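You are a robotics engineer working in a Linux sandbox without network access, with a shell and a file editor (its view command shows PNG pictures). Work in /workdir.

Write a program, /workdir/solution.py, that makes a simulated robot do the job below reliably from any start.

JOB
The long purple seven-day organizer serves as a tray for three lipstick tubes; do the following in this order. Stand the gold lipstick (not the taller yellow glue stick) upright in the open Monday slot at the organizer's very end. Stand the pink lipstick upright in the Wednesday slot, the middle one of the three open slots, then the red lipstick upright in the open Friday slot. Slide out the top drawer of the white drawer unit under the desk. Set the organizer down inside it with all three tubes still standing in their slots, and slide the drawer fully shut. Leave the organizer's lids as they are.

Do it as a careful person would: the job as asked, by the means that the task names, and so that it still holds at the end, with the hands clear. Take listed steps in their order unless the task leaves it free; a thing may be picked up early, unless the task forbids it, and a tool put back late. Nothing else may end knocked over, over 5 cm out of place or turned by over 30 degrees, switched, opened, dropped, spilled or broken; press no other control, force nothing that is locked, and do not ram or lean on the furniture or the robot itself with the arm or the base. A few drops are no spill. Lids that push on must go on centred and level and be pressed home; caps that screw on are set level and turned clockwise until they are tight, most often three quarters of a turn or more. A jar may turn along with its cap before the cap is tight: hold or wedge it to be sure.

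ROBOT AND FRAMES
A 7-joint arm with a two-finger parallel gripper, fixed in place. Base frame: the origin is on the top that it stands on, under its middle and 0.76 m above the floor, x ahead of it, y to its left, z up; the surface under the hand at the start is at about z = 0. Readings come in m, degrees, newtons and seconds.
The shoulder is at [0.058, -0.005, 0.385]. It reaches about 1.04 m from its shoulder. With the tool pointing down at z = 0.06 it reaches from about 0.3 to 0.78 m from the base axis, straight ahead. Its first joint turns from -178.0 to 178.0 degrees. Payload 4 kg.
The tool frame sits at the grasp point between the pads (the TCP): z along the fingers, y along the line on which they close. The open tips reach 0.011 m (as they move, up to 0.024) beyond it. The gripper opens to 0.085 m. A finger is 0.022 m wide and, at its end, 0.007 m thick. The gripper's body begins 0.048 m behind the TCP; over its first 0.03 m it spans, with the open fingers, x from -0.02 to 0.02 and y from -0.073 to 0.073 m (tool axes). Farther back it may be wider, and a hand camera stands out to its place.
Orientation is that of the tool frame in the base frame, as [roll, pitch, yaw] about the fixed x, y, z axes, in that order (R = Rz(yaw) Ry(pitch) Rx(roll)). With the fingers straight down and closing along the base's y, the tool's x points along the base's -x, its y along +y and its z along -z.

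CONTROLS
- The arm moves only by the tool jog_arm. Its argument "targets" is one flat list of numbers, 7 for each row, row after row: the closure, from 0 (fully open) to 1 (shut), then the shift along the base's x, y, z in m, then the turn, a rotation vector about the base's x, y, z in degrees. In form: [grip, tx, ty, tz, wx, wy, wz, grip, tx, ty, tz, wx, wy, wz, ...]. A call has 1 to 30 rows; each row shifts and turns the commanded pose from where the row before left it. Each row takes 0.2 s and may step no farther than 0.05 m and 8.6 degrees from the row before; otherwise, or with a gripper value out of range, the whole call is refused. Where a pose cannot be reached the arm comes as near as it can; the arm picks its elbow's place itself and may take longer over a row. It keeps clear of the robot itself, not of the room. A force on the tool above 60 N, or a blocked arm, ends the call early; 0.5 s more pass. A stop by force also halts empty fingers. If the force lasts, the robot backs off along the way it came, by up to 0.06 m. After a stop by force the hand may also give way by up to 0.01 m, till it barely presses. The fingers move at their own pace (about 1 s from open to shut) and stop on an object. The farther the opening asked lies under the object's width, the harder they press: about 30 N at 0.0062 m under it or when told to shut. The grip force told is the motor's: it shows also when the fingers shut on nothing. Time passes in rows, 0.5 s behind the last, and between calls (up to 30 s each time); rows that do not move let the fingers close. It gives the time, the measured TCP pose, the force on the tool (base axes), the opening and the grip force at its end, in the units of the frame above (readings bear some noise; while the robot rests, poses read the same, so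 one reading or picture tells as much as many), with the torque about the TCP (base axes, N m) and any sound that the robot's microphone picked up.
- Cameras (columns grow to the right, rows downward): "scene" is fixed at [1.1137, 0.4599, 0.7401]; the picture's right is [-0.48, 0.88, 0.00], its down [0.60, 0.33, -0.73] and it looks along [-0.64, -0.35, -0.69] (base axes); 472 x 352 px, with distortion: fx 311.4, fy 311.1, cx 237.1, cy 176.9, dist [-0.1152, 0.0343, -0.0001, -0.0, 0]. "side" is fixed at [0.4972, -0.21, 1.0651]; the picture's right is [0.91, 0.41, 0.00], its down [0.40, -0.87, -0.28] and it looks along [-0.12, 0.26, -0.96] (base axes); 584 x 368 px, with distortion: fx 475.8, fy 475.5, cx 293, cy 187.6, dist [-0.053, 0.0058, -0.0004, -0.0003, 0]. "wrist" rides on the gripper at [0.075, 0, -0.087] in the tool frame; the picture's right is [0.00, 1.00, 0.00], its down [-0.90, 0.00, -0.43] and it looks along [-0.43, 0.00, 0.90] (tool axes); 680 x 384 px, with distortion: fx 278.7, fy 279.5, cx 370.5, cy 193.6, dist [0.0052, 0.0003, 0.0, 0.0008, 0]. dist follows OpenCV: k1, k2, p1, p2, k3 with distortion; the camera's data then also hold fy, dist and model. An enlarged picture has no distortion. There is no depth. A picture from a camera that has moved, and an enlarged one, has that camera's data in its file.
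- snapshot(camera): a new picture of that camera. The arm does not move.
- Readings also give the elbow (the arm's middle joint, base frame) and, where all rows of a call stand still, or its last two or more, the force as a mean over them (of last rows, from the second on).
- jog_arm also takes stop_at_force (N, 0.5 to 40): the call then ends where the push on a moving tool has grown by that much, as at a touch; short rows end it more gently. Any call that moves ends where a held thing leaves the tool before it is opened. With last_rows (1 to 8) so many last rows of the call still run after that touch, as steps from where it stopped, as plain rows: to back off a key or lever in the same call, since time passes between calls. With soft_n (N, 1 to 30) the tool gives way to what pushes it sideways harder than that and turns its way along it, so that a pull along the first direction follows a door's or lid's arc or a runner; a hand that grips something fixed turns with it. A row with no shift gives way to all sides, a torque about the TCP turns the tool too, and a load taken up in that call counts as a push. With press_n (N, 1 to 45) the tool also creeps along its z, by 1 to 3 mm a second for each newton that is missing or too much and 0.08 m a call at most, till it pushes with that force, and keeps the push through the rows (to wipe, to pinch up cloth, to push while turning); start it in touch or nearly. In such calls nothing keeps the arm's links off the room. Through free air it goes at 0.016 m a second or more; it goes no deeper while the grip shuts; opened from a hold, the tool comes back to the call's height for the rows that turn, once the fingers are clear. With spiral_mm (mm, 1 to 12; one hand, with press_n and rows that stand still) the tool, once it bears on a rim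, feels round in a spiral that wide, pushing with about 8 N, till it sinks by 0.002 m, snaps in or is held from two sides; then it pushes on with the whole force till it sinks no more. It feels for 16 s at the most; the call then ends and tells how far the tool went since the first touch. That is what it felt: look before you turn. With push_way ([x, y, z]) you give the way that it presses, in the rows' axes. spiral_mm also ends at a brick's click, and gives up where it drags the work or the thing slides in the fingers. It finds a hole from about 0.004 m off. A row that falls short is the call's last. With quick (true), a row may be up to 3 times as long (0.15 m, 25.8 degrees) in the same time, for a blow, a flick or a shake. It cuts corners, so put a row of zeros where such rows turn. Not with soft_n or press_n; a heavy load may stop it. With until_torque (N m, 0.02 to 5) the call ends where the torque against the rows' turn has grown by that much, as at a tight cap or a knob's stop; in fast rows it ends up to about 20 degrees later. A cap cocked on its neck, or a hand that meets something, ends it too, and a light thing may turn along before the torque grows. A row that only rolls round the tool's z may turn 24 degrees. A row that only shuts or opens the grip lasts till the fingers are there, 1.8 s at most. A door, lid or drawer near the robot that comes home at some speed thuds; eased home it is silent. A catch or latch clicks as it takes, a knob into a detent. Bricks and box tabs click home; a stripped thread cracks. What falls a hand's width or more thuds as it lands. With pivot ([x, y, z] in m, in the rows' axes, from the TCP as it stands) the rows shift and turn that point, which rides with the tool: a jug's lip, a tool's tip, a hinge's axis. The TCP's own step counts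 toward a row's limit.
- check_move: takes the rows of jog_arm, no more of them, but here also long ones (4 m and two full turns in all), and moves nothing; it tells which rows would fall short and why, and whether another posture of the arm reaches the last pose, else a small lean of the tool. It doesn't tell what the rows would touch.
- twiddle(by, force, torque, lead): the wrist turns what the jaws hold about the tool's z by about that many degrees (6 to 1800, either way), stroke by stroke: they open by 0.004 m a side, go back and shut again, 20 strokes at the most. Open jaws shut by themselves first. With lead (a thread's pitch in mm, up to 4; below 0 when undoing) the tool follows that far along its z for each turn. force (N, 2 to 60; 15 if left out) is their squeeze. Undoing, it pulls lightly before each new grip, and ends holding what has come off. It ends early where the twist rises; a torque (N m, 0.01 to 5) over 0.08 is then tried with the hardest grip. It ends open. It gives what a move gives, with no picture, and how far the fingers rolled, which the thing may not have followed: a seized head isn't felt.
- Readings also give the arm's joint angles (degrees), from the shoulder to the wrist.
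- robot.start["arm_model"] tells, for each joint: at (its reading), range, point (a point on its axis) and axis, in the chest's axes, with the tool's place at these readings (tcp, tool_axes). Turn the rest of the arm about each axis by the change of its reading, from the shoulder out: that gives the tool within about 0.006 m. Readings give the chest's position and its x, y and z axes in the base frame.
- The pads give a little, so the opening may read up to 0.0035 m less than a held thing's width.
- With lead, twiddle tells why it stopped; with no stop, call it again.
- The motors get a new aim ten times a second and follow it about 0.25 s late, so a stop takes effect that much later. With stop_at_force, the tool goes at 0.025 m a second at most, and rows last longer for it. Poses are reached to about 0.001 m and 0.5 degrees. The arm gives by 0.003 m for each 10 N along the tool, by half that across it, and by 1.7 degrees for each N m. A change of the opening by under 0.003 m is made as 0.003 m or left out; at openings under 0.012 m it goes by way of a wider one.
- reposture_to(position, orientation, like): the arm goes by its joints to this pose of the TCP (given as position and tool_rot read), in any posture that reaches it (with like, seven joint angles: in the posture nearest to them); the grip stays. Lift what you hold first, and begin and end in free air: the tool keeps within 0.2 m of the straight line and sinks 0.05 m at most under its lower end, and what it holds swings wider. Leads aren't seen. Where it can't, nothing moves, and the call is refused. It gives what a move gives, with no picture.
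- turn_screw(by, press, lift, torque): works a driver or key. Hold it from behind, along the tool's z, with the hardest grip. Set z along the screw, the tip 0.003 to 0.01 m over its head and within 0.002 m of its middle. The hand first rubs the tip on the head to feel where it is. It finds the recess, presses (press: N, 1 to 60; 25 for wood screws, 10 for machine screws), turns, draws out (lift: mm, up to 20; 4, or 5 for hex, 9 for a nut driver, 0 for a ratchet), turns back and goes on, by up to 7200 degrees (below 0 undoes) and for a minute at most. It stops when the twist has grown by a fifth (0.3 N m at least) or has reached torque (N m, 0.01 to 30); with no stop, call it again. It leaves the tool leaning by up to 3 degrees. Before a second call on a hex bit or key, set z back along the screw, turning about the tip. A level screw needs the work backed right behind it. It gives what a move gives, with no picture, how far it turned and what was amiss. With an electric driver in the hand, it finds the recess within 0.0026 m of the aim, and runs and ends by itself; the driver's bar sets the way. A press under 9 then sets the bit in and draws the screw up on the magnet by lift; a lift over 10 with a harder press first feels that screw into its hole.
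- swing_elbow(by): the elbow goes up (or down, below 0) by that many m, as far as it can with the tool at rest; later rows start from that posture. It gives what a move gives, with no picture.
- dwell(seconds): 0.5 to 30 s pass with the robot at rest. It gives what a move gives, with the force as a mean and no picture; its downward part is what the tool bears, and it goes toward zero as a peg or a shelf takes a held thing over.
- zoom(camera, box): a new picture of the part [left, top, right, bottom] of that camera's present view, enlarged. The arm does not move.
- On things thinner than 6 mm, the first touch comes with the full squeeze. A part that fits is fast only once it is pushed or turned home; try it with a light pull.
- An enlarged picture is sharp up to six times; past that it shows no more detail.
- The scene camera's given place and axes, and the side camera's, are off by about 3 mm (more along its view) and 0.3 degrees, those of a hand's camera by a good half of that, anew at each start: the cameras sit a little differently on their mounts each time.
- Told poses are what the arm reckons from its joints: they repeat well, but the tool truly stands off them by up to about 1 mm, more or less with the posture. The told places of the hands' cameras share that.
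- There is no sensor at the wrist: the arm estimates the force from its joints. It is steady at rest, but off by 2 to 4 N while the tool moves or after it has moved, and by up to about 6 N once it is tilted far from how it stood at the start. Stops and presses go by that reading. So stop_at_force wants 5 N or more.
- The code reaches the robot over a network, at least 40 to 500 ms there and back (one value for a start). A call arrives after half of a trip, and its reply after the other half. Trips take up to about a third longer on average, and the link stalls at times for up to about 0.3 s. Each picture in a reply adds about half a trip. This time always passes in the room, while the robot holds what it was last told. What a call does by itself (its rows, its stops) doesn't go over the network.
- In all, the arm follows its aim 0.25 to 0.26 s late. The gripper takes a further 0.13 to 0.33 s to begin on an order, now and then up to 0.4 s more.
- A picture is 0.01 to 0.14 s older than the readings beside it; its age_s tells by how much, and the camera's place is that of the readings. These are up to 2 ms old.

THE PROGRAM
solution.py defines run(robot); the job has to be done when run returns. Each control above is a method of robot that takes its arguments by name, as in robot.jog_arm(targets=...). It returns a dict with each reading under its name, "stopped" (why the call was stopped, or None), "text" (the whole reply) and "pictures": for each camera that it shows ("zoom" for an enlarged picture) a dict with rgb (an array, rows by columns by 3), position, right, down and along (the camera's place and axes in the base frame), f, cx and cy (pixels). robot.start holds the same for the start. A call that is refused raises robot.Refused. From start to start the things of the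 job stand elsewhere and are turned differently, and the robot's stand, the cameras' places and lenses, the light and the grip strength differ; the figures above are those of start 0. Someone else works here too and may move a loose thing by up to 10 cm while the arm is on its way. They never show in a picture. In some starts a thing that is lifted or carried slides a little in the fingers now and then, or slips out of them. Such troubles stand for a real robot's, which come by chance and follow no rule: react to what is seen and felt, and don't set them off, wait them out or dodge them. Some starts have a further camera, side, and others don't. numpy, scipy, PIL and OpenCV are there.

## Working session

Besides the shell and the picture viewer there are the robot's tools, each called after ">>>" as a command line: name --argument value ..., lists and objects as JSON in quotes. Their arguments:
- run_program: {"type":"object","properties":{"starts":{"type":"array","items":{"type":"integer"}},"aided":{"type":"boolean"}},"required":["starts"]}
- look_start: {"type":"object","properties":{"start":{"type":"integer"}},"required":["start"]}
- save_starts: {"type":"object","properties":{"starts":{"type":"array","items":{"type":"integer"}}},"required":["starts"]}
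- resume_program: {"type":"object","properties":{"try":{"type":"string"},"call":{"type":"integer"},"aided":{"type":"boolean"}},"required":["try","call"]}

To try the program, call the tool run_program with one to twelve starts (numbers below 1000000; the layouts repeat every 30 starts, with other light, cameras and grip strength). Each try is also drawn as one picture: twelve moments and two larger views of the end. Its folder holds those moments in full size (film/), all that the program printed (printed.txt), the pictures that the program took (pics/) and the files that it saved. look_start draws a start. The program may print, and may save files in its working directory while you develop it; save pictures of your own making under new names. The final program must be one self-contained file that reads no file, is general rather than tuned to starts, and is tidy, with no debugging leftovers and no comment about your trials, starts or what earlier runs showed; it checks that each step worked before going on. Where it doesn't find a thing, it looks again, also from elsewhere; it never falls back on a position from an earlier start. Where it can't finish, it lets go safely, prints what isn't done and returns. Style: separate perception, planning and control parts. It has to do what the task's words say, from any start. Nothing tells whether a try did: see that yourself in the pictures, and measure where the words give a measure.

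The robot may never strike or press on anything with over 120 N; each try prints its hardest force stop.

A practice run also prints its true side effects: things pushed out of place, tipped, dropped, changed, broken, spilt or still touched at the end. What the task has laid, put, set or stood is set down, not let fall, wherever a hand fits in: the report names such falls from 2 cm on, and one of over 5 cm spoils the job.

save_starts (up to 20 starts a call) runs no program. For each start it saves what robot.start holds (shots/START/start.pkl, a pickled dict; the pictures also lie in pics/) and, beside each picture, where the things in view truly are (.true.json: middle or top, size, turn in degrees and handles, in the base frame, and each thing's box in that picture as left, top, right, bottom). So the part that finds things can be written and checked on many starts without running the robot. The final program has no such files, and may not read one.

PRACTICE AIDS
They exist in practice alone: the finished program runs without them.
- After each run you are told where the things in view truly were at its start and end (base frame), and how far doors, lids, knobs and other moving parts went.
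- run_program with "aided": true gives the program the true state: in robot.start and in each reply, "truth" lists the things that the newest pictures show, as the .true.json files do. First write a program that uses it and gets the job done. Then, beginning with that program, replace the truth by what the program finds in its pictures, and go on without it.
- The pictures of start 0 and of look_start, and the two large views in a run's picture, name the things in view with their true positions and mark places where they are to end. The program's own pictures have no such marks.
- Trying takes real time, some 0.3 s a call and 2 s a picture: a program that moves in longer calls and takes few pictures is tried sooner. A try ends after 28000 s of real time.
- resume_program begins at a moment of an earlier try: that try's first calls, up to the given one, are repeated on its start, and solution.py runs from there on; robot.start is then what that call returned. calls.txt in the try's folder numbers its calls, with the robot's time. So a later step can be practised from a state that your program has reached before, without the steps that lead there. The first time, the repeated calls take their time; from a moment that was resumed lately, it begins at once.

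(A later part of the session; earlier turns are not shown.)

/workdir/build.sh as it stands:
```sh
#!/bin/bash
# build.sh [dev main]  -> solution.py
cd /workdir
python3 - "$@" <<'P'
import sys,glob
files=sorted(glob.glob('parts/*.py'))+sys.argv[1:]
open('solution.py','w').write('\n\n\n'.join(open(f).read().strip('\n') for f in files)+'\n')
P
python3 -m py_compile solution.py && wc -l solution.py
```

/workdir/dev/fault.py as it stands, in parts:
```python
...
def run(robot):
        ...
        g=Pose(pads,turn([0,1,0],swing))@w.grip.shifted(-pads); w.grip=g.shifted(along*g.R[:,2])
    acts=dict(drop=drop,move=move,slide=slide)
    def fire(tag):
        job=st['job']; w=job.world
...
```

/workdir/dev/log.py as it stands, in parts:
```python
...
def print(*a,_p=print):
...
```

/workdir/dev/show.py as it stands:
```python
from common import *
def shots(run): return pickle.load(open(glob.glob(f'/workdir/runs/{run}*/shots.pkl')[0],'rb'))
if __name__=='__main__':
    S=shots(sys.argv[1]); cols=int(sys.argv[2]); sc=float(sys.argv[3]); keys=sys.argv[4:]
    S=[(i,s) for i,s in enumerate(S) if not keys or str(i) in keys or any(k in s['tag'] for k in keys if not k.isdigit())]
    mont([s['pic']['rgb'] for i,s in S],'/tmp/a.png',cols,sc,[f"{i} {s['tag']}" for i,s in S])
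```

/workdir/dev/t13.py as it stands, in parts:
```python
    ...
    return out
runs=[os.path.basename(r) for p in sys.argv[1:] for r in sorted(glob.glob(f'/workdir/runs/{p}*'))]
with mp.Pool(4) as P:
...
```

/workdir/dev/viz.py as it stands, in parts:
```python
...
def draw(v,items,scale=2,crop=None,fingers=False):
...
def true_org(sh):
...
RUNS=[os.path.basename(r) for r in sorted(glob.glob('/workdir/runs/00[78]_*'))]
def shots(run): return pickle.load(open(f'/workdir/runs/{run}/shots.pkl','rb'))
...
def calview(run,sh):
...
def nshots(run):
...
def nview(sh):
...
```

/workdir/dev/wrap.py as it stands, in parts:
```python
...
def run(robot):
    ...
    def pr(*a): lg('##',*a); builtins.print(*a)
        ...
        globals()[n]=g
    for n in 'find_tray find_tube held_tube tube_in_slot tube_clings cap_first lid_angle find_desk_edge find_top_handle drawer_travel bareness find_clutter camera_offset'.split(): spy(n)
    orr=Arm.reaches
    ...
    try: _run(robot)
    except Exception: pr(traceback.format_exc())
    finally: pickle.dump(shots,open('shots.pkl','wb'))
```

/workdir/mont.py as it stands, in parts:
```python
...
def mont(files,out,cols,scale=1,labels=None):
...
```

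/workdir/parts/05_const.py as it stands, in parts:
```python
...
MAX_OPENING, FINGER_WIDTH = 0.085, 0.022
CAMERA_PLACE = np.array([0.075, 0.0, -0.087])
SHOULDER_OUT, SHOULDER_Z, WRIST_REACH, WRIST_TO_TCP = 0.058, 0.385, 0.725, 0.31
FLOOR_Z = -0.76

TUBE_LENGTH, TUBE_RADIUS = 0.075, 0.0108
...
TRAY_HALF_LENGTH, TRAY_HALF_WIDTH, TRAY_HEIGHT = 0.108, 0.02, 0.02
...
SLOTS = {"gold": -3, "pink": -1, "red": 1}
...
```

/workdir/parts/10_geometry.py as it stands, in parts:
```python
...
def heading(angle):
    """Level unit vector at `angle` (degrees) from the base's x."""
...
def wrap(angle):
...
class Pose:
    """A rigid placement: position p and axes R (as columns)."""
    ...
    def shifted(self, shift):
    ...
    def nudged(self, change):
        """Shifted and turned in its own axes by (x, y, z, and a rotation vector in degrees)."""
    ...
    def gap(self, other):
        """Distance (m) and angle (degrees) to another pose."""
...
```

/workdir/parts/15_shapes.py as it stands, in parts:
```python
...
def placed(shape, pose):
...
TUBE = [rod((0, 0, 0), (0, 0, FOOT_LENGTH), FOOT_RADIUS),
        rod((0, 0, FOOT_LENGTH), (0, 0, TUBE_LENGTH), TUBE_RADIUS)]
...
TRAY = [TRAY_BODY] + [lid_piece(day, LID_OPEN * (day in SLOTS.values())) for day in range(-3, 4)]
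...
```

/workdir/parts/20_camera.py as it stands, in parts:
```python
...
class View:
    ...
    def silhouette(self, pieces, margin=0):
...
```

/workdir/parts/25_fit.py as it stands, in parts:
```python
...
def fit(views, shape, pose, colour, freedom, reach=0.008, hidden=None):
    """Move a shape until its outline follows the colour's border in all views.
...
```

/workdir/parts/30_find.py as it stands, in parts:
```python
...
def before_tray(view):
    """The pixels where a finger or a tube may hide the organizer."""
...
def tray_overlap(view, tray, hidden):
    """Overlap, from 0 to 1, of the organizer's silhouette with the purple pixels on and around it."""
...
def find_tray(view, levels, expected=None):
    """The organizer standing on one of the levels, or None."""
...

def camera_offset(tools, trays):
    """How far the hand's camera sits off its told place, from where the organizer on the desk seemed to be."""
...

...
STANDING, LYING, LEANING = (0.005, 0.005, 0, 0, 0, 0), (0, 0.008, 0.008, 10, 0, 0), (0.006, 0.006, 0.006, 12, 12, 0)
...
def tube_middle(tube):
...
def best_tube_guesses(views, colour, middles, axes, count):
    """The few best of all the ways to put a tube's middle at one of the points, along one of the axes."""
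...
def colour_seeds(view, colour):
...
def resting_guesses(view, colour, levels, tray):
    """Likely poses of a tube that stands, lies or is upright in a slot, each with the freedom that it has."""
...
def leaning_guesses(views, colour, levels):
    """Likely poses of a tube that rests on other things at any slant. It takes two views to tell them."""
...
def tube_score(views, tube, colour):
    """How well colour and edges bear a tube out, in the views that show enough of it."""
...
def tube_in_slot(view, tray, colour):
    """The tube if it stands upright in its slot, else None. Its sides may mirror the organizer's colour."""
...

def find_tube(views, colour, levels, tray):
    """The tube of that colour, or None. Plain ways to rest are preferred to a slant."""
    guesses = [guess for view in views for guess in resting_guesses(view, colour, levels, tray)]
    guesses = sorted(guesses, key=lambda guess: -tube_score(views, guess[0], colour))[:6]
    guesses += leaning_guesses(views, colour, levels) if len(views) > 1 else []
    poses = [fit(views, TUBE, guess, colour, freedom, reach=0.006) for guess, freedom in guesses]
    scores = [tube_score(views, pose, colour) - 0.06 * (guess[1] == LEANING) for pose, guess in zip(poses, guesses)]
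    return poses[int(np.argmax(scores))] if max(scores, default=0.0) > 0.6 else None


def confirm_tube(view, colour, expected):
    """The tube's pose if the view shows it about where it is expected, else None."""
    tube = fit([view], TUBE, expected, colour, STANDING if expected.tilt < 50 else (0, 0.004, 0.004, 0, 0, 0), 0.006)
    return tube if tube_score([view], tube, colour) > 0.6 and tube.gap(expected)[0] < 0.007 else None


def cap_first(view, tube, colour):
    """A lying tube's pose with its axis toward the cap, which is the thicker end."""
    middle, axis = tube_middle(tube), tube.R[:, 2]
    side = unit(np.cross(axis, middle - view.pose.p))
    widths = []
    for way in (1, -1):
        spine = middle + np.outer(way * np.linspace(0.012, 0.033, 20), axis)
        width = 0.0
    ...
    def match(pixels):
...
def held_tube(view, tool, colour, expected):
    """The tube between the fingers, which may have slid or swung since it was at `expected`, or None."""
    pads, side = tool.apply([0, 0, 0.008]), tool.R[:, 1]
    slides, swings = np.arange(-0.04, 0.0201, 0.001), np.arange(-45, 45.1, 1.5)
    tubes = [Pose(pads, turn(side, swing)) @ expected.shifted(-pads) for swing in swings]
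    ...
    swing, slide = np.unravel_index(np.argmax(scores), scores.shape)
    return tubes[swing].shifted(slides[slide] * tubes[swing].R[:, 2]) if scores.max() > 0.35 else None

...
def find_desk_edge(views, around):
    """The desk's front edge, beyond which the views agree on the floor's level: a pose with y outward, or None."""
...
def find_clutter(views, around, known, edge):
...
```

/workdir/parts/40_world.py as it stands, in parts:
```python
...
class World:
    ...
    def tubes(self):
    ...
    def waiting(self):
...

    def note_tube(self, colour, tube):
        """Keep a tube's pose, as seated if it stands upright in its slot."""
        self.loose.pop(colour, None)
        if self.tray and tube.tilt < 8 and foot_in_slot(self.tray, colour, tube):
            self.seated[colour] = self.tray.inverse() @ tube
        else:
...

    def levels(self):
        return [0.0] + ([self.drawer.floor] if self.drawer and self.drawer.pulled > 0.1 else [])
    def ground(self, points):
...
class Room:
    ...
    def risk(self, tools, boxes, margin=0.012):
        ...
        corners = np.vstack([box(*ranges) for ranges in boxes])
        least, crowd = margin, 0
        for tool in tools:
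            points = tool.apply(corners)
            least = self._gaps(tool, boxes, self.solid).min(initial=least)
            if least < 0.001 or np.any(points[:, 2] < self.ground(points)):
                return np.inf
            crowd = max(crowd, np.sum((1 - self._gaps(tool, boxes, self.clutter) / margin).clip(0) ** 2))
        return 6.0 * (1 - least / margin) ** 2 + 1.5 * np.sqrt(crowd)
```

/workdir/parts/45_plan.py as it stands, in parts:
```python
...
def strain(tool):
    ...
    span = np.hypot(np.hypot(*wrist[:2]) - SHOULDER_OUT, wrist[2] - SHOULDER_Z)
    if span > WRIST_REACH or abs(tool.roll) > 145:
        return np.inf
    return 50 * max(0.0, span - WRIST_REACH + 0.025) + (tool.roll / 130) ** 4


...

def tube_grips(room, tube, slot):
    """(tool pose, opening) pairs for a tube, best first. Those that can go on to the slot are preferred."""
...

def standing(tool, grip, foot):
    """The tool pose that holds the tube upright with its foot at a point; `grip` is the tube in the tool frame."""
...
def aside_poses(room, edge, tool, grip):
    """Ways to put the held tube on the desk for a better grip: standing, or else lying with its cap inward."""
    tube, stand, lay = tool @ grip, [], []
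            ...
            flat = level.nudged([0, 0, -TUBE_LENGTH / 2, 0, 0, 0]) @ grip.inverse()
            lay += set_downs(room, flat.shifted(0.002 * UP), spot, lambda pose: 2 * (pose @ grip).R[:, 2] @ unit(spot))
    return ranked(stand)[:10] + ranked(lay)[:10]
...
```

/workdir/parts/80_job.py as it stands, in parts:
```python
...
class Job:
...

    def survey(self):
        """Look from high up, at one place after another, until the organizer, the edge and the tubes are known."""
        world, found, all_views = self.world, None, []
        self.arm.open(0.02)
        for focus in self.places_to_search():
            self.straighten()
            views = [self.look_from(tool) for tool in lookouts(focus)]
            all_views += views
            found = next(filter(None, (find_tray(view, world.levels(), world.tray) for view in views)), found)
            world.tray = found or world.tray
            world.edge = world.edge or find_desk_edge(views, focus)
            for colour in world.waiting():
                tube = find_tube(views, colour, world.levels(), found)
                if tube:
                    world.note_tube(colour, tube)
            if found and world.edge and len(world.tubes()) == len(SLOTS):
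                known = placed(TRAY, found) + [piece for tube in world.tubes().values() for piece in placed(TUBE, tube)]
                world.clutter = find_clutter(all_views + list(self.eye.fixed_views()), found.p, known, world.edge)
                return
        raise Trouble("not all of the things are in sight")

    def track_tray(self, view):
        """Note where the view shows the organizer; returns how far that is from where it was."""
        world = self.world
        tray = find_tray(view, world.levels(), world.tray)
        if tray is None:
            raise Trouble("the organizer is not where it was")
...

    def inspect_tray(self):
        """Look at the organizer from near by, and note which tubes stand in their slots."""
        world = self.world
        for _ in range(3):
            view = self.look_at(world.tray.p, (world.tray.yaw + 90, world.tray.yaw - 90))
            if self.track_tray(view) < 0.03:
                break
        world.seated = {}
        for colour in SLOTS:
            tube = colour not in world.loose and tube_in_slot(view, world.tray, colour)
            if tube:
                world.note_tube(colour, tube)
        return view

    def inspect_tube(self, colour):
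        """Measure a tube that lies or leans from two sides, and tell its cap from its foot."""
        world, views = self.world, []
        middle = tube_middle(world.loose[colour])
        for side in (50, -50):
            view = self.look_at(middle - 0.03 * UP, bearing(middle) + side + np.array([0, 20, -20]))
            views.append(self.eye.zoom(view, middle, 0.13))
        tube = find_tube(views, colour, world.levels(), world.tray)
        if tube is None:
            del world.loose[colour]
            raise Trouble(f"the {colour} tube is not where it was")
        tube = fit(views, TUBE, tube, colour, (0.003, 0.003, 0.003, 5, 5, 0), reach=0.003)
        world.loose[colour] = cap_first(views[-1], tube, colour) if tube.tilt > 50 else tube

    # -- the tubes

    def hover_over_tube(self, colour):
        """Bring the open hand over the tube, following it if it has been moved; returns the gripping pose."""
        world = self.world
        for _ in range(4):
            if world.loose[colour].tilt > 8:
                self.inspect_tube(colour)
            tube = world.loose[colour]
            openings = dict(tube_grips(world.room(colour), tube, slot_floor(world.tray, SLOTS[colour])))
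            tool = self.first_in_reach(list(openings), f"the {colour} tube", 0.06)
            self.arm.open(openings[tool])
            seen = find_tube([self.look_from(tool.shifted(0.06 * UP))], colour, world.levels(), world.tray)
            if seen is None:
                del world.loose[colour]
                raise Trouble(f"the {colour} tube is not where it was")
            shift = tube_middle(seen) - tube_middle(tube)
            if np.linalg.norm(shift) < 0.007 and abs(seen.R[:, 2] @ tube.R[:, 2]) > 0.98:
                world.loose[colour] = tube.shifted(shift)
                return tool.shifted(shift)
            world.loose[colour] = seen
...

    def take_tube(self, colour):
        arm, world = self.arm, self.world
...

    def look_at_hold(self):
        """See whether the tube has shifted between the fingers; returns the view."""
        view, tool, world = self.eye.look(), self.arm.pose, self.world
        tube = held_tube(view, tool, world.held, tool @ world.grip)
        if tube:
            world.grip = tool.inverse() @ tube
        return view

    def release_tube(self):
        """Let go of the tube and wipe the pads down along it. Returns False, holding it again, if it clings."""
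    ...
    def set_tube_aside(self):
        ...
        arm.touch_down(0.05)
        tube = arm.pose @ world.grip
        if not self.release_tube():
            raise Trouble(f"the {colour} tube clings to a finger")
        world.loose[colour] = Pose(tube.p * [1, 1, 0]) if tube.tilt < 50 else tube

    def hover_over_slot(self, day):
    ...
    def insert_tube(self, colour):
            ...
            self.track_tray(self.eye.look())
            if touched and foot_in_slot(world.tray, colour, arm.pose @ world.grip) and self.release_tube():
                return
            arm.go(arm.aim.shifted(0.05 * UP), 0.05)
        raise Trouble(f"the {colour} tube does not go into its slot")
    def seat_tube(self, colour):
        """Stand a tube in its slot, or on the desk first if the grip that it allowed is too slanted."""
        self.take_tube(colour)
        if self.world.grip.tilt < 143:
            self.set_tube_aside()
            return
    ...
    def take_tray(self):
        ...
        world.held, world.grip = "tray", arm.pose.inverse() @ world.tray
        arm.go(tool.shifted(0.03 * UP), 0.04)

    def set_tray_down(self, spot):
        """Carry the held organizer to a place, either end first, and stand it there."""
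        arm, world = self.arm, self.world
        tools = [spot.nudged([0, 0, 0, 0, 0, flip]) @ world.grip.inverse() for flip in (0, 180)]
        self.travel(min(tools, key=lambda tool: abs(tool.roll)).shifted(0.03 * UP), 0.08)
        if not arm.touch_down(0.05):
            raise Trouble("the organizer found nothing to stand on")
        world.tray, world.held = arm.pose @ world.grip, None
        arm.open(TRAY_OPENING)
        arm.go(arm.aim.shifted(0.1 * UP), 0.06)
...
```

```bash
cd /workdir/dev && cat > t14.py <<'P'
from viz import *
import time,multiprocessing as mp
def cands(V,c,tray):
    g=[g for v in V for g in resting_guesses(v,c,[0.0],tray)]
    g=sorted(g,key=lambda g:-tube_score(V,g[0],c))[:6]; l=leaning_guesses(V,c,[0.0]) if len(V)>1 else []
    def best(G):
        P=[fit(V,TUBE,a,c,f,reach=0.006) for a,f in G]
        return max([(tube_score(V,p,c),p) for p in P],key=lambda x:x[0],default=(0,None))
    return best(g),best(l)
def f(x): return f"{x[0]:.2f}"+(f"@{(tube_middle(x[1])*100).round().astype(int).tolist()}t{x[1].tilt:.0f}".replace(' ','') if x[0]>0.5 else '')
def one(run):
    S=nshots(run); row=[]
    idx=[i for i,s in enumerate(S) if s['tag'].startswith('survey')][:3]
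    for c in SLOTS:
        V=[nview(S[k]) for k in idx]; tray=true_org(S[idx[0]])
        p=find_tube(V,c,[0.0],tray)
        if p is None: row.append(c+' none'); continue
        for v in V:
            m=v.silhouette(placed(TUBE,p),4); v.rgb=cv2.inpaint(v.rgb.astype(np.uint8),m.astype(np.uint8),5,cv2.INPAINT_TELEA).astype(np.float32); v.maps={}
        a,b=cands(V,c,tray); s=max((cands([v],c,tray)[0] for v in V),key=lambda x:x[0])
        row.append(f'{c} {f(a)} L{f(b)} 1v{f(s)}')
    return run+' '+' | '.join(row)
runs=[os.path.basename(r) for p in sys.argv[1:] for r in sorted(glob.glob(f'/workdir/runs/{p}*'))]
with mp.Pool(2) as P:
    for o in P.imap(one,runs): print(o)
P
time python3 t14.py 016 018 012
```

```text
016_start21 gold 0.37 L0.61@[43,25,2]t26 1v0.58@[39,69,1]t90 | pink 0.48 L0.00 1v0.54@[54,56,4]t0 | red 0.44 L0.39 1v0.51@[68,18,1]t90
016_start31 gold 0.48 L0.62@[58,-13,1]t26 1v0.68@[68,15,4]t0 | pink 0.47 L0.00 1v0.63@[87,2,4]t0 | red 0.46 L0.00 1v0.48
016_start38 gold 0.47 L0.56@[52,-13,2]t30 1v0.61@[72,43,1]t90 | pink 0.41 L0.44 1v0.58@[35,-25,4]t0 | red 0.49 L0.00 1v0.62@[37,-38,1]t90
016_start45 gold 0.40 L0.63@[53,-14,1]t18 1v0.74@[64,15,4]t0 | pink 0.54@[20,-44,1]t90 L0.00 1v0.67@[20,-44,1]t90 | red 0.45 L0.00 1v0.47
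018_start0 gold 0.46 L0.59@[48,-13,1]t27 1v0.68@[58,15,4]t0 | pink 0.37 L0.00 1v0.55@[33,-28,1]t90 | red 0.43 L0.00 1v0.47
018_start1 gold 0.40 L0.61@[58,-14,1]t17 1v0.68@[71,16,1]t90 | pink 0.46 L0.00 1v0.63@[87,2,4]t0 | red 0.48 L0.00 1v0.52@[71,-35,1]t90
018_start2 gold 0.46 L0.59@[53,-14,1]t22 1v0.55@[63,15,4]t0 | pink 0.45 L0.53@[42,-25,1]t48 1v0.56@[21,-45,1]t90 | red 0.46 L0.00 1v0.44
018_start4 gold 0.61@[78,59,1]t90 L0.66@[53,-14,0]t25 1v0.77@[78,59,1]t90 | pink 0.35 L0.00 1v0.47 | red 0.43 L0.00 1v0.43
018_start9 gold 0.64@[74,17,1]t90 L0.58@[53,-13,1]t27 1v0.72@[75,14,4]t0 | pink 0.38 L0.00 1v0.48 | red 0.38 L0.00 1v0.40
012_start1 gold 0.40 L0.58@[58,-13,1]t28 1v0.68@[71,16,1]t90 | pink 0.47 L0.00 1v0.62@[87,1,4]t0 | red 0.48 L0.00 1v0.52@[71,-35,1]t90
012_start21 gold 0.39 L0.58@[43,25,2]t26 1v0.59@[39,69,1]t90 | pink 0.50@[54,57,4]t0 L0.00 1v0.53@[53,56,4]t0 | red 0.42 L0.37 1v0.49
012_start3 gold 0.52@[72,55,4]t0 L0.56@[48,-13,2]t26 1v0.69@[72,45,1]t90 | pink 0.35 L0.00 1v0.44 | red 0.45 L0.00 1v0.42
012_start6 gold 0.40 L0.66@[57,-13,3]t23 1v0.49 | pink 0.46 L0.54@[47,-26,1]t40 1v0.52@[44,-28,1]t90 | red 0.56@[71,-35,1]t90 L0.51@[71,-35,1]t52 1v0.74@[70,-36,1]t90
real	0m34.769s
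user	1m2.225s
sys	0m1.928s
```

```bash
cd /workdir/dev && cat > t15.py <<'P'
from viz import *
import re,multiprocessing as mp
rng=np.random.default_rng(0)
def one(run):
    S=nshots(run); L=open(f'/workdir/runs/{run}/log.txt').read().split('\n'); row=[]; last={}; pic=None
    for l in L:
        m=re.match(r'\s+PIC (\d+)',l)
        if m: pic=int(m[1]); continue
        m=re.match(r"\s+find_tube \['(\w+)'\]",l)
        if m and S[pic]['tag'].startswith('hover_over_tube') and len(row)<7:
            c=m[1]; s=S[pic]; v=nview(s); T=[t for t in s['truth'] if t['name']=='lipstick']
            if not T: continue
            t=min(T,key=lambda t:np.linalg.norm((t['centre']-s['p'])[:2]))
            if t['tilt']<3: e=Pose(np.array(t['centre'])-[0,0,0.033])
            else:
                k=max(i for i in range(pic) if S[i]['tag'].startswith('inspect_tube')); V=[nview(S[k-2]),nview(S[k])]
                e=find_tube(V,c,[0.0],true_org(s))
                if e is None: continue
            def sc(e):
                tube=fit([v],TUBE,e,c,STANDING if e.tilt<50 else (0,0.004,0.004,0,0,0),0.006)
                return tube_score([v],tube,c),tube.gap(e)[0],tube
            a=sc(e.shifted(0.003*heading(rng.uniform(0,360))))
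            neg=[sc(e.shifted(d*heading(w))) for d in (0.012,0.02,0.04) for w in range(0,360,60)]
            bad=max([x[0] for x in neg if x[1]<0.007],default=0)
            row.append(f"{c[0]}t{e.tilt:.0f} {a[0]:.2f} e{a[2].gap(e)[0]*1e3:.0f} neg{bad:.2f}")
    return run+' '+' | '.join(row)
runs=[os.path.basename(r) for p in sys.argv[1:] for r in sorted(glob.glob(f'/workdir/runs/{p}*'))]
with mp.Pool(2) as P:
    for o in P.imap(one,runs): print(o)
P
time python3 t15.py 016 018 012
```

```text
016_start21 gt0 0.95 e1 neg0.48 | pt0 0.91 e0 neg0.59 | rt0 0.90 e1 neg0.73
016_start31 gt0 0.97 e1 neg0.49 | pt0 0.95 e1 neg0.34 | rt0 0.95 e1 neg0.37
016_start38 gt0 0.93 e0 neg0.36 | pt0 0.69 e0 neg0.27 | rt0 0.91 e0 neg0.72
016_start45 gt0 0.96 e1 neg0.41 | pt0 0.93 e0 neg0.29 | rt0 0.94 e1 neg0.34
018_start0 gt0 0.94 e2 neg0.36 | gt90 0.84 e0 neg0.71 | gt90 0.88 e0 neg0.73 | gt90 0.84 e1 neg0.70 | gt90 0.84 e0 neg0.65 | gt90 0.84 e0 neg0.68 | gt90 0.85 e0 neg0.72
018_start1 gt0 0.97 e1 neg0.21 | pt0 0.96 e1 neg0.42 | pt90 1.00 e0 neg0.81 | pt90 0.79 e1 neg0.66 | pt0 0.95 e0 neg0.33 | rt0 0.93 e0 neg0.37
018_start2 gt0 0.95 e1 neg0.41 | pt0 0.96 e0 neg0.42 | rt0 0.92 e0 neg0.73 | rt90 0.95 e1 neg0.82 | rt90 0.00 e3 neg0.00 | rt90 0.98 e0 neg0.77 | rt0 0.93 e0 neg0.11
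018_start4 gt0 0.95 e0 neg0.13 | gt0 0.97 e1 neg0.23 | pt0 0.96 e0 neg0.45 | gt31 0.78 e1 neg0.28 | gt31 0.93 e2 neg0.59 | gt30 0.80 e0 neg0.47 | gt30 0.93 e2 neg0.71
018_start9 gt0 0.00 e1 neg0.13 | gt0 0.95 e1 neg0.11 | pt0 0.84 e1 neg0.21 | rt0 0.92 e0 neg0.06
012_start1 gt0 0.97 e0 neg0.20 | pt0 0.96 e0 neg0.33 | rt0 0.93 e0 neg0.35
012_start21 gt0 0.95 e0 neg0.41 | pt0 0.91 e0 neg0.61 | rt0 0.90 e0 neg0.46
012_start3 gt0 0.58 e2 neg0.56 | gt0 0.95 e1 neg0.20 | pt0 0.95 e1 neg0.35 | rt0 0.91 e1 neg0.34
012_start6 gt0 0.98 e1 neg0.21 | pt0 0.97 e0 neg0.50 | rt0 0.94 e1 neg0.34
real	0m23.548s
user	0m44.661s
sys	0m1.078s
```

```bash
cd /workdir/dev && cat > t16.py <<'P'
from viz import *
ims=[];labs=[]
for run in RUNS:
    for s in shots(run):
        if s['tag'] in('org lift',) and np.linalg.norm(s['pic']['position']-s['p'])<0.15 and s['pic']['rgb'].shape[1]==680 and true_org(s):
            v=calview(run,s); T=true_org(s); row=[]
            for dz,pitch in ((0,0),(0.006,0),(0.012,0),(0.018,0),(0,6),(0,-6),(0.005,12),(0.005,-12)):
                e=T.nudged([0,0,dz,0,pitch,0]); hid=[before_tray(v)]
                G=[e.nudged([0,0,-a,0,b,0]) for a in np.arange(0,0.021,0.004) for b in range(-16,17,4)]
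                g=max(G,key=lambda p:tray_overlap(v,p,hid[0]))
                p=fit([v],TRAY,g,'purple',(0.003,0.002,0.004,0,3,0),0.003)
                row.append(f"{(p.p[2]-T.p[2])*1e3:.0f}/{p.tilt:.0f}")
            print(run,' '.join(row),f'{tray_overlap(v,T,hid[0]):.2f}'); ims.append(draw(v,[(TRAY,p,(0,255,0))],1)); labs.append(run)
mont(ims[:4],'/tmp/a.png',2,1,labs[:4])
P
time python3 t16.py
```

```text
007_start1 -0/0 -0/0 -0/0 -0/0 0/0 -0/0 -0/0 0/0 0.92
007_start21 0/1 0/1 0/1 0/1 0/1 0/1 0/1 0/1 0.92
007_start4 1/1 1/1 1/1 1/1 1/1 1/1 1/1 1/1 0.91
008_start0 -1/0 -1/0 -1/0 -1/0 -1/0 -1/0 -1/0 -1/0 0.89
008_start15 0/0 0/0 0/0 0/0 0/0 0/0 0/0 0/0 0.92
008_start17 -1/1 1/1 -1/1 1/1 0/0 0/0 1/1 1/1 0.89
008_start2 1/1 1/1 1/1 1/1 1/1 1/1 1/1 1/1 0.93
008_start20 -2/0 -2/0 -2/0 -2/0 -2/0 -2/0 -2/0 -1/0 0.90
008_start22 0/1 0/1 0/1 0/1 0/1 0/1 0/1 0/1 0.89
008_start24 1/0 1/0 1/0 1/0 1/0 1/0 1/0 1/0 0.91
008_start3 1/1 1/1 1/1 1/1 1/1 1/1 1/1 1/1 0.87
008_start6 -0/0 -0/0 -0/0 -0/0 -0/0 -0/0 -0/0 -0/0 0.94
008_start8 1/1 1/1 1/1 1/1 1/1 1/1 1/1 1/1 0.86
real	0m12.769s
user	0m12.214s
sys	0m0.446s
```

View /tmp/a.png

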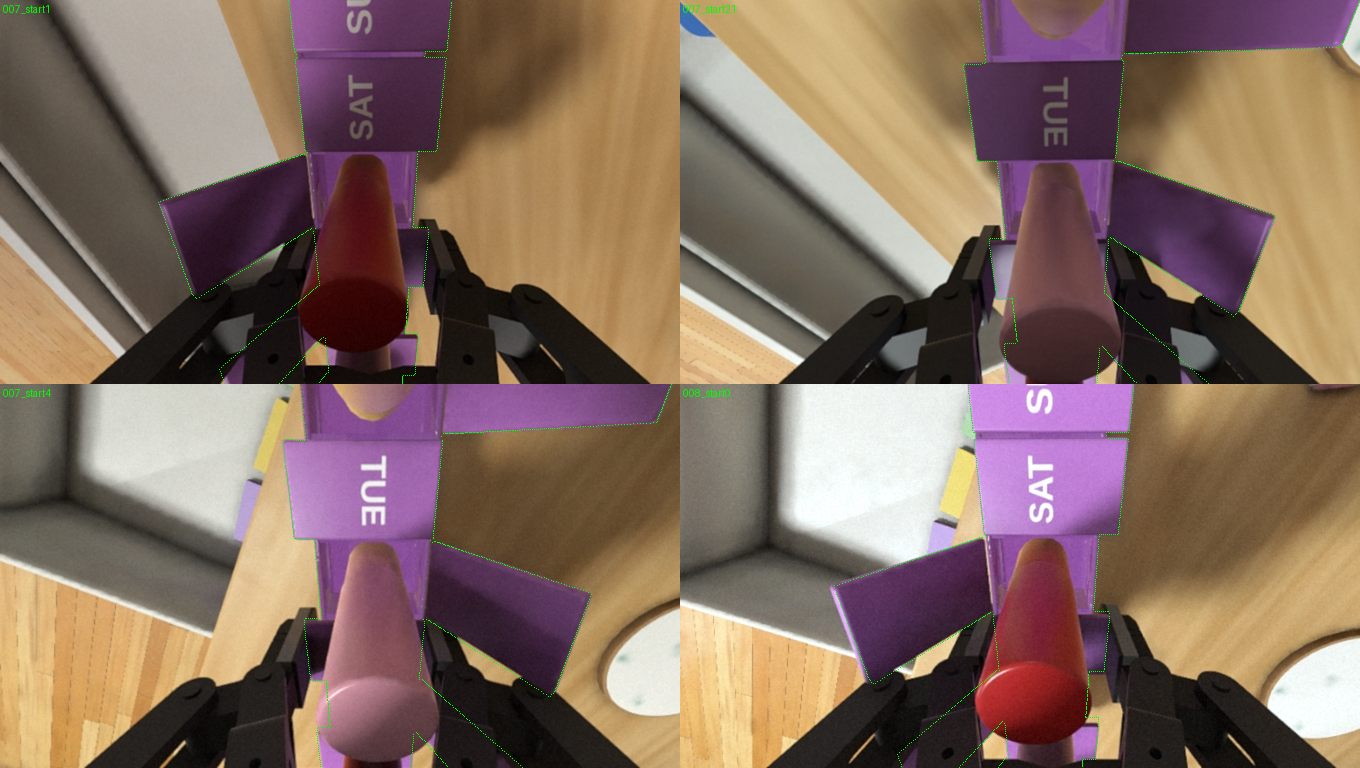

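```bash
cd /workdir && cat > dev/ed.py <<'P'
def sub(f,a,b):
    f='/workdir/parts/'+f; s=open(f).read(); assert s.count(a)==1,(f,a[:70],s.count(a)); open(f,'w').write(s.replace(a,b))
def cut(f,a,b,new):
    f='/workdir/parts/'+f; s=open(f).read(); assert s.count(a)==1,(f,a,s.count(a)); i=s.index(a); j=s.index(b,i) if b else len(s); open(f,'w').write(s[:i]+new+s[j:])
P
cd dev && python3 - <<'P'
from ed import *
f='30_find.py'
cut(f,'def find_tube','def cap_first','''def find_tube(views, colour, levels, tray):
    """The tube of that colour as two or more views show it, or None. Plain ways to rest are preferred to a slant."""
    guesses = [guess for view in views for guess in resting_guesses(view, colour, levels, tray)]
    guesses = sorted(guesses, key=lambda guess: -tube_score(views, guess[0], colour))[:6]
    guesses += leaning_guesses(views, colour, levels)
    poses = [fit(views, TUBE, guess, colour, freedom, reach=0.006) for guess, freedom in guesses]
    scores = [tube_score(views, pose, colour) - 0.1 * (guess[1] == LEANING) for pose, guess in zip(poses, guesses)]
    return poses[int(np.argmax(scores))] if max(scores, default=0.0) > 0.6 else None


def follow_tube(view, colour, expected):
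    """The tube near where it is expected, at the same height and slant, or None."""
    middle = tube_middle(expected)
    middles = view.on_level(colour_seeds(view, colour), middle[2])
    middles = middles[np.linalg.norm(middles - middle, axis=1) < 0.13]
    guesses = [expected] + best_tube_guesses([view], colour, middles, [expected.R[:, 2]], 2)
    freedom = STANDING if expected.tilt < 50 else (0, 0.005, 0.005, 0, 0, 0)
    poses = [fit([view], TUBE, guess, colour, freedom, reach=0.006) for guess in guesses]
    scores = [tube_score([view], pose, colour) - 0.15 * np.tanh(pose.gap(expected)[0] / 0.05) for pose in poses]
    return expected.shifted((poses[np.argmax(scores)].p - expected.p) * [1, 1, 0]) if max(scores) > 0.55 else None


''')
sub(f,'''def camera_offset(''','''def held_tray(view, expected):
    """The organizer between the fingers, which may have sagged or tipped since it was at `expected`."""
    hidden = before_tray(view)
    guesses = [expected.nudged([0, 0, -sag, 0, tip, 0]) for sag in np.arange(0, 0.021, 0.004) for tip in range(-24, 25, 4)]
    guess = max(guesses, key=lambda pose: tray_overlap(view, pose, hidden))
    return fit([view], TRAY, guess, "purple", (0.003, 0.002, 0.004, 0, 3, 0), reach=0.003)


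def camera_offset(''')
sub(f,'''    guesses = [expected.nudged([0, 0, -sag, 0, tip, 0]) for sag in np.arange(0, 0.021, 0.004) for tip in range(-24, 25, 4)]
''','''    changes = itertools.product(np.arange(0.0, 0.021, 0.004), range(-24, 25, 4))
    guesses = [expected.nudged([0, 0, -sag, 0, tip, 0]) for sag, tip in changes]
''')
sub(f,'''    """The tube between the fingers, which may have slid or swung since it was at `expected`, or None."""
    pads, side = tool.apply([0, 0, 0.008]), tool.R[:, 1]
''','''    """The tube between the fingers, which may have slid or swung since it was at `expected`.

    Where the view doesn't tell, as when it shows the tube end-on, that pose is kept.
    """
    pads, side = tool.apply([0, 0, 0.008]), tool.R[:, 1]
    if abs(unit(pads - view.pose.p) @ expected.R[:, 2]) > 0.89:
        return expected
''')
sub(f,'''if scores.max() > 0.35 else None''','''if scores.max() > 0.35 else expected''')

f='05_const.py'
sub(f,'''SHOULDER_OUT, SHOULDER_Z, WRIST_REACH, WRIST_TO_TCP = 0.058, 0.385, 0.725, 0.31
''','''SHOULDER_OUT, SHOULDER_Z, WRIST_TO_TCP = 0.058, 0.385, 0.31
WRIST_NEAREST, WRIST_FARTHEST = 0.26, 0.725
''')
f='45_plan.py'
sub(f,'''    if span > WRIST_REACH or abs(tool.roll) > 145:
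        return np.inf
    return 50 * max(0.0, span - WRIST_REACH + 0.025) + (tool.roll / 130) ** 4
''','''    spare = min(span - WRIST_NEAREST, WRIST_FARTHEST - span)
    if spare < 0 or abs(tool.roll) > 145:
        return np.inf
    return 50 * max(0.0, 0.025 - spare) + (tool.roll / 130) ** 4
''')
cut(f,'def tube_grips','def standing','''def tube_grip(room, tube, angle, swing):
    """The tool pose that grips a tube from its cap's end, turned about its axis and swung away from it."""
    axis = tube.R[:, 2]
    y = turn(axis, angle) @ tube.R[:, 1]
    z = turn(y, swing) @ -axis
    tool = Pose(tube.apply([0, 0, GRIP_HEIGHT]) - 0.012 * z, np.column_stack([np.cross(y, z), y, z]))
    tips = tool.apply(box((-FINGER_WIDTH / 2, FINGER_WIDTH / 2), (-0.025, 0.025), [tip_reach(2 * TUBE_RADIUS)]))
    return tool.shifted(max(0.0, room.ground(tool.p) + 0.002 - tips[:, 2].min()) * UP)


def tube_grips(room, tube, slot):
    """(tool pose, opening) pairs for a tube, best first. Those that can go on to the slot are preferred."""
    options = []
    for angle, swing in itertools.product(range(0, 360, 15), (0, 15, -15, 30, -30, 45, -45, 60, -60, 90, -90)):
        tool = tube_grip(room, tube, angle, swing)
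        if abs(tool.R[2, 1]) > 0.2 or tool.tilt < (130 if tube.tilt > 50 else 145):
            continue
        at_slot = Pose(slot + 0.1 * UP, tool_axes(bearing(slot), abs(swing)))
        cost = strain(tool) + min(strain(at_slot), 8.0) + (abs(swing) / 15) + (swing / 45) ** 4
        for rank, opening in enumerate(TUBE_OPENINGS if np.isfinite(cost) else ()):
            risk = room.risk(descent(tool), hand_boxes(opening))
            options.append((cost + 0.4 * rank + risk, (tool, opening)))
            if risk == 0:
                break
    return ranked(options)


def slant_cost(room, tube):
    """How hard it is to take a lying tube at half a right angle, from where it can be stood up."""
    tube = Pose(tube.p, axes_along(tube.R[:, 2]))
    tools = [tube_grip(room, tube, angle, swing) for angle in (0, 180) for swing in (45, -45)]
    costs = [strain(tool.shifted(0.06 * UP)) + strain(tool) + room.risk([tool], hand_boxes(TUBE_OPENINGS[1]), 0.025)
             for tool in tools if tool.tilt > 90]
    return min(costs + [20.0])


def is_firm_grip(grip):
    """Whether a tube sits deep and straight enough in the fingers to be stood between the open lids."""
    return grip.tilt > 143 and grip.apply([0, 0, TUBE_LENGTH])[2] < -0.005


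''')
sub(f,'''standing, or else lying with its cap inward."""''','''standing, or else lying within easy reach."""''')
sub(f,'''lambda pose: 2 * (pose @ grip).R[:, 2] @ unit(spot))''','''lambda pose: slant_cost(room, pose @ grip))''')

f='40_world.py'
sub(f,'''    def levels(self):''','''    def stands_free(self, tube):
        """Whether a tube simply stands on the desk, away from the organizer."""
        beside = np.any(np.abs(self.tray.local(tube.p)[:2]) > [TRAY_HALF_LENGTH, TRAY_HALF_WIDTH])
        return bool(tube.tilt < 1 and abs(tube.p[2]) < 0.002 and beside)

    def levels(self):''')
sub(f,'''        if self.tray and tube.tilt < 8 and''','''        self.seated.pop(colour, None)
        if tube.tilt < 8 and''')
sub(f,'''            points = tool.apply(corners)
            least = self._gaps(tool, boxes, self.solid).min(initial=least)
            if least < 0.001 or np.any(points[:, 2] < self.ground(points)):
                return np.inf
''','''            points = tool.apply(corners)
            heights = points[:, 2] - self.ground(points)
            least = min(self._gaps(tool, boxes, self.solid).min(initial=least), heights[behind_tips].min())
            if least < 0.001 or heights.min() < 0:
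                return np.inf
''')
sub(f,'''        least, crowd = margin, 0
''','''        behind_tips = corners[:, 2] < -0.045
        least, crowd = margin, 0
''')

f='80_job.py'
cut(f,'    def survey(self):','    def track_tray','''    def survey(self):
        """Look from high up, at one place after another, until the organizer, the edge and the tubes are known."""
        world, found, all_views = self.world, None, []
        self.arm.open(0.02)
        for focus in self.places_to_search():
            self.straighten()
            views = [self.look_from(tool) for tool in lookouts(focus)]
            all_views += views
            found = next(filter(None, (find_tray(view, world.levels(), world.tray) for view in views)), found)
            world.tray = found or world.tray
            world.edge = world.edge or find_desk_edge(views, focus)
            for colour in world.waiting():
                tube = find_tube(views, colour, world.levels(), found)
                if tube:
                    world.loose[colour] = tube
            if found and world.edge and len(world.tubes()) == len(SLOTS):
                break
        else:
            raise Trouble("not all of the things are in sight")
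        known = placed(TRAY, found) + [piece for tube in world.tubes().values() for piece in placed(TUBE, tube)]
        world.clutter = find_clutter(all_views + list(self.eye.fixed_views()), found.p, known, world.edge)
        for colour, tube in list(world.loose.items()):
            if not world.stands_free(tube):
                self.inspect_tube(colour)

''')
cut(f,'    def inspect_tray(self):','    # -- the tubes','''    def inspect_tray(self):
        """Look at the organizer from near by, and note which tubes stand in their slots."""
        world = self.world
        for _ in range(3):
            view = self.look_at(world.tray.p, (world.tray.yaw + 90, world.tray.yaw - 90))
            if self.track_tray(view) < 0.03:
                break
        for colour in [colour for colour in SLOTS if colour not in world.loose]:
            tube = tube_in_slot(view, world.tray, colour)
            if tube:
                world.note_tube(colour, tube)
            elif colour in world.seated:
                self.inspect_tube(colour)
        return view

    def inspect_tube(self, colour):
        """Measure a tube that may lie or lean from two sides, and tell its cap from its foot."""
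        world, views = self.world, []
        middle = tube_middle(world.tubes()[colour])
        for side in (50, -50):
            view = self.look_at(middle - 0.03 * UP, bearing(middle) + side + np.array([0, 20, -20]))
            views.append(self.eye.zoom(view, middle, 0.13))
        tube = find_tube(views, colour, world.levels(), world.tray)
        if tube is None:
            world.forget_tube(colour)
            raise Trouble(f"the {colour} tube is not where it was")
        tube = fit(views, TUBE, tube, colour, (0.003, 0.003, 0.003, 5, 5, 0), reach=0.003)
        world.note_tube(colour, cap_first(views[-1], tube, colour) if tube.tilt > 50 else tube)

''')
cut(f,'    def hover_over_tube','    def take_tube','''    def hover_over_tube(self, colour):
        """Bring the open hand over the tube, following it if it has been moved; returns the gripping pose."""
        world = self.world
        for _ in range(4):
            tube = world.loose[colour]
            openings = dict(tube_grips(world.room(colour), tube, slot_floor(world.tray, SLOTS[colour])))
            tool = self.first_in_reach(list(openings), f"the {colour} tube", 0.06)
            self.arm.open(openings[tool])
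            seen = follow_tube(self.look_from(tool.shifted(0.06 * UP)), colour, tube)
            if seen is None:
                break
            world.loose[colour] = seen
            if seen.gap(tube)[0] < 0.007:
                return tool.shifted(seen.p - tube.p)
        world.forget_tube(colour)
        raise Trouble(f"the {colour} tube is not where it was")

''')
cut(f,'    def look_at_hold','    def release_tube','''    def look_at_hold(self):
        """See whether the load has shifted between the fingers; returns the view."""
        view, tool, world = self.eye.look(), self.arm.pose, self.world
        expected = tool @ world.grip
        seen = held_tray(view, expected) if world.held == "tray" else held_tube(view, tool, world.held, expected)
        world.grip = tool.inverse() @ seen
        return view

''')
sub(f,'''            if touched and foot_in_slot(world.tray, colour, arm.pose @ world.grip) and self.release_tube():
                return
''','''            tube = arm.pose @ world.grip
            if touched and foot_in_slot(world.tray, colour, tube) and self.release_tube():
                world.note_tube(colour, Pose(tube.p))
                return
''')
sub(f,'''or on the desk first if the grip that it allowed is too slanted."""
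        self.take_tube(colour)
        if self.world.grip.tilt < 143:
''','''or on the desk first if it needs a better grip."""
        self.take_tube(colour)
        if not is_firm_grip(self.world.grip):
''')
sub(f,'''        arm.go(tool.shifted(0.03 * UP), 0.04)

''','''        arm.go(tool.shifted(0.03 * UP), 0.04)
        self.look_at_hold()
        sag, tip = (tool @ world.grip).gap(world.tray)
        if sag > 0.007 or tip > 6:
            raise Trouble("the organizer has slid in the fingers")

''')
sub(f,'''        tools = [spot.nudged([0, 0, 0, 0, 0, flip]) @ world.grip.inverse() for flip in (0, 180)]
        self.travel(min(tools, key=lambda tool: abs(tool.roll)).shifted(0.03 * UP), 0.08)
        if not arm.touch_down(0.05):
''','''        ways = [spot.nudged([0, 0, 0.03, 0, 0, flip]) for flip in (0, 180)]
        above = min(ways, key=lambda pose: abs((pose @ world.grip.inverse()).roll))
        self.travel(above @ world.grip.inverse(), 0.08)
        self.look_at_hold()
        if (arm.pose @ world.grip).tilt > 3:
            arm.go(above @ world.grip.inverse(), 0.03)
        if not arm.touch_down(0.05):
''')
sub(f,'''        world.tray, world.held = arm.pose @ world.grip, None
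''','''        tray = arm.pose @ world.grip
        world.tray, world.held = level_pose(*tray.p[:2], spot.p[2], tray.yaw), None
''')
f='40_world.py'
sub(f,'''    def note_tube(self, colour, tube):
        """Keep a tube's pose, as seated if it stands upright in its slot."""
        self.loose.pop(colour, None)
        self.seated.pop(colour, None)
''','''    def forget_tube(self, colour):
        self.loose.pop(colour, None)
        self.seated.pop(colour, None)

    def note_tube(self, colour, tube):
        """Keep a tube's pose, as seated if it stands upright in its slot."""
        self.forget_tube(colour)
''')
P
sed -i "s/'find_tray find_tube held_tube/'find_tray find_tube follow_tube held_tray held_tube/" wrap.py
cd .. && ./build.sh && python3 -m pyflakes solution.py 2>/dev/null; awk 'length>120' solution.py; grep -n "WRIST_REACH" -r parts dev/*.py | head; sed -n '/def set_tray_down/,/def step/p' parts/80_job.py
```

```text
1694 solution.py
    def set_tray_down(self, spot):
        """Carry the held organizer to a place, either end first, and stand it there."""
        arm, world = self.arm, self.world
        ways = [spot.nudged([0, 0, 0.03, 0, 0, flip]) for flip in (0, 180)]
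        above = min(ways, key=lambda pose: abs((pose @ world.grip.inverse()).roll))
        self.travel(above @ world.grip.inverse(), 0.08)
        self.look_at_hold()
        if (arm.pose @ world.grip).tilt > 3:
            arm.go(above @ world.grip.inverse(), 0.03)
        if not arm.touch_down(0.05):
            raise Trouble("the organizer found nothing to stand on")
        tray = arm.pose @ world.grip
        world.tray, world.held = level_pose(*tray.p[:2], spot.p[2], tray.yaw), None
        arm.open(TRAY_OPENING)
        arm.go(arm.aim.shifted(0.1 * UP), 0.06)

    # -- the whole

    def step(self):
```

```bash
cd /workdir && python3 - <<'P'
s=open('dev/fault.py').read()
s=s.replace("    acts=dict(drop=drop,move=move,slide=slide)\n","""    def regrip(job,lifted,up):
        arm=job.arm; c=arm.closure; o=max(0.0,1-(arm.width+0.012)/MAX_OPENING)
        def z(cl,d): return [float(v) for _ in range(6) for v in (cl,0,0,d/6,0,0,0)]
        robot.jog_arm(targets=z(c,-lifted)); robot.jog_arm(targets=z(o,0)[:14]); robot.jog_arm(targets=z(o,up)); robot.jog_arm(targets=z(c,0)[:14])
        arm.reading=robot.jog_arm(targets=z(c,lifted-up)); arm.aim=arm.pose
    def stop(job): raise KeyError('stop here')
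    acts=dict(drop=drop,move=move,slide=slide,regrip=regrip,stop=stop)
    otd=Arm.touch_down
    def td(self,d): fire('>touch_down'); return otd(self,d)
    Arm.touch_down=td
""")
open('dev/fault.py','w').write(s)
s=open('dev/wrap.py').read()
s=s.replace("    except Exception: pr(","    except KeyError as e: pr(traceback.format_exc() if 'stop here' not in str(e) else 'STOPPED')\n    except Exception: pr(")
open('dev/wrap.py','w').write(s)
P
cat > dev/f1.py <<'P'
def STOP(c): return (('>take_tube',c,1) if c!='tray' else ('>open_drawer',c,1),'stop')
FAULTS={
 0:[(('take_tube','gold',3),'drop',0,30,-0.015),STOP('pink')],
 4:[(('take_tube','gold',3),'regrip',0.04,0.015),(('hover_over_slot','pink',1),'drop',180,12),STOP('red')],
 5:[(('take_tube','gold',3),'drop',90,30,-0.015),STOP('pink')],
 7:[(('travel<hover_over_slot','gold',2),'drop'),STOP('pink')],
 3:[(('take_tray','tray',3),'drop'),(('>touch_down','tray',1),'drop')],
 10:[(('take_tube','red',3),'drop',60,30,-0.015),(('take_tray','tray',3),'regrip',0.03,0.009)],
}
P
./build.sh dev/starts.py dev/f1.py dev/wrap.py dev/fault.py
```

```text
1820 solution.py
```

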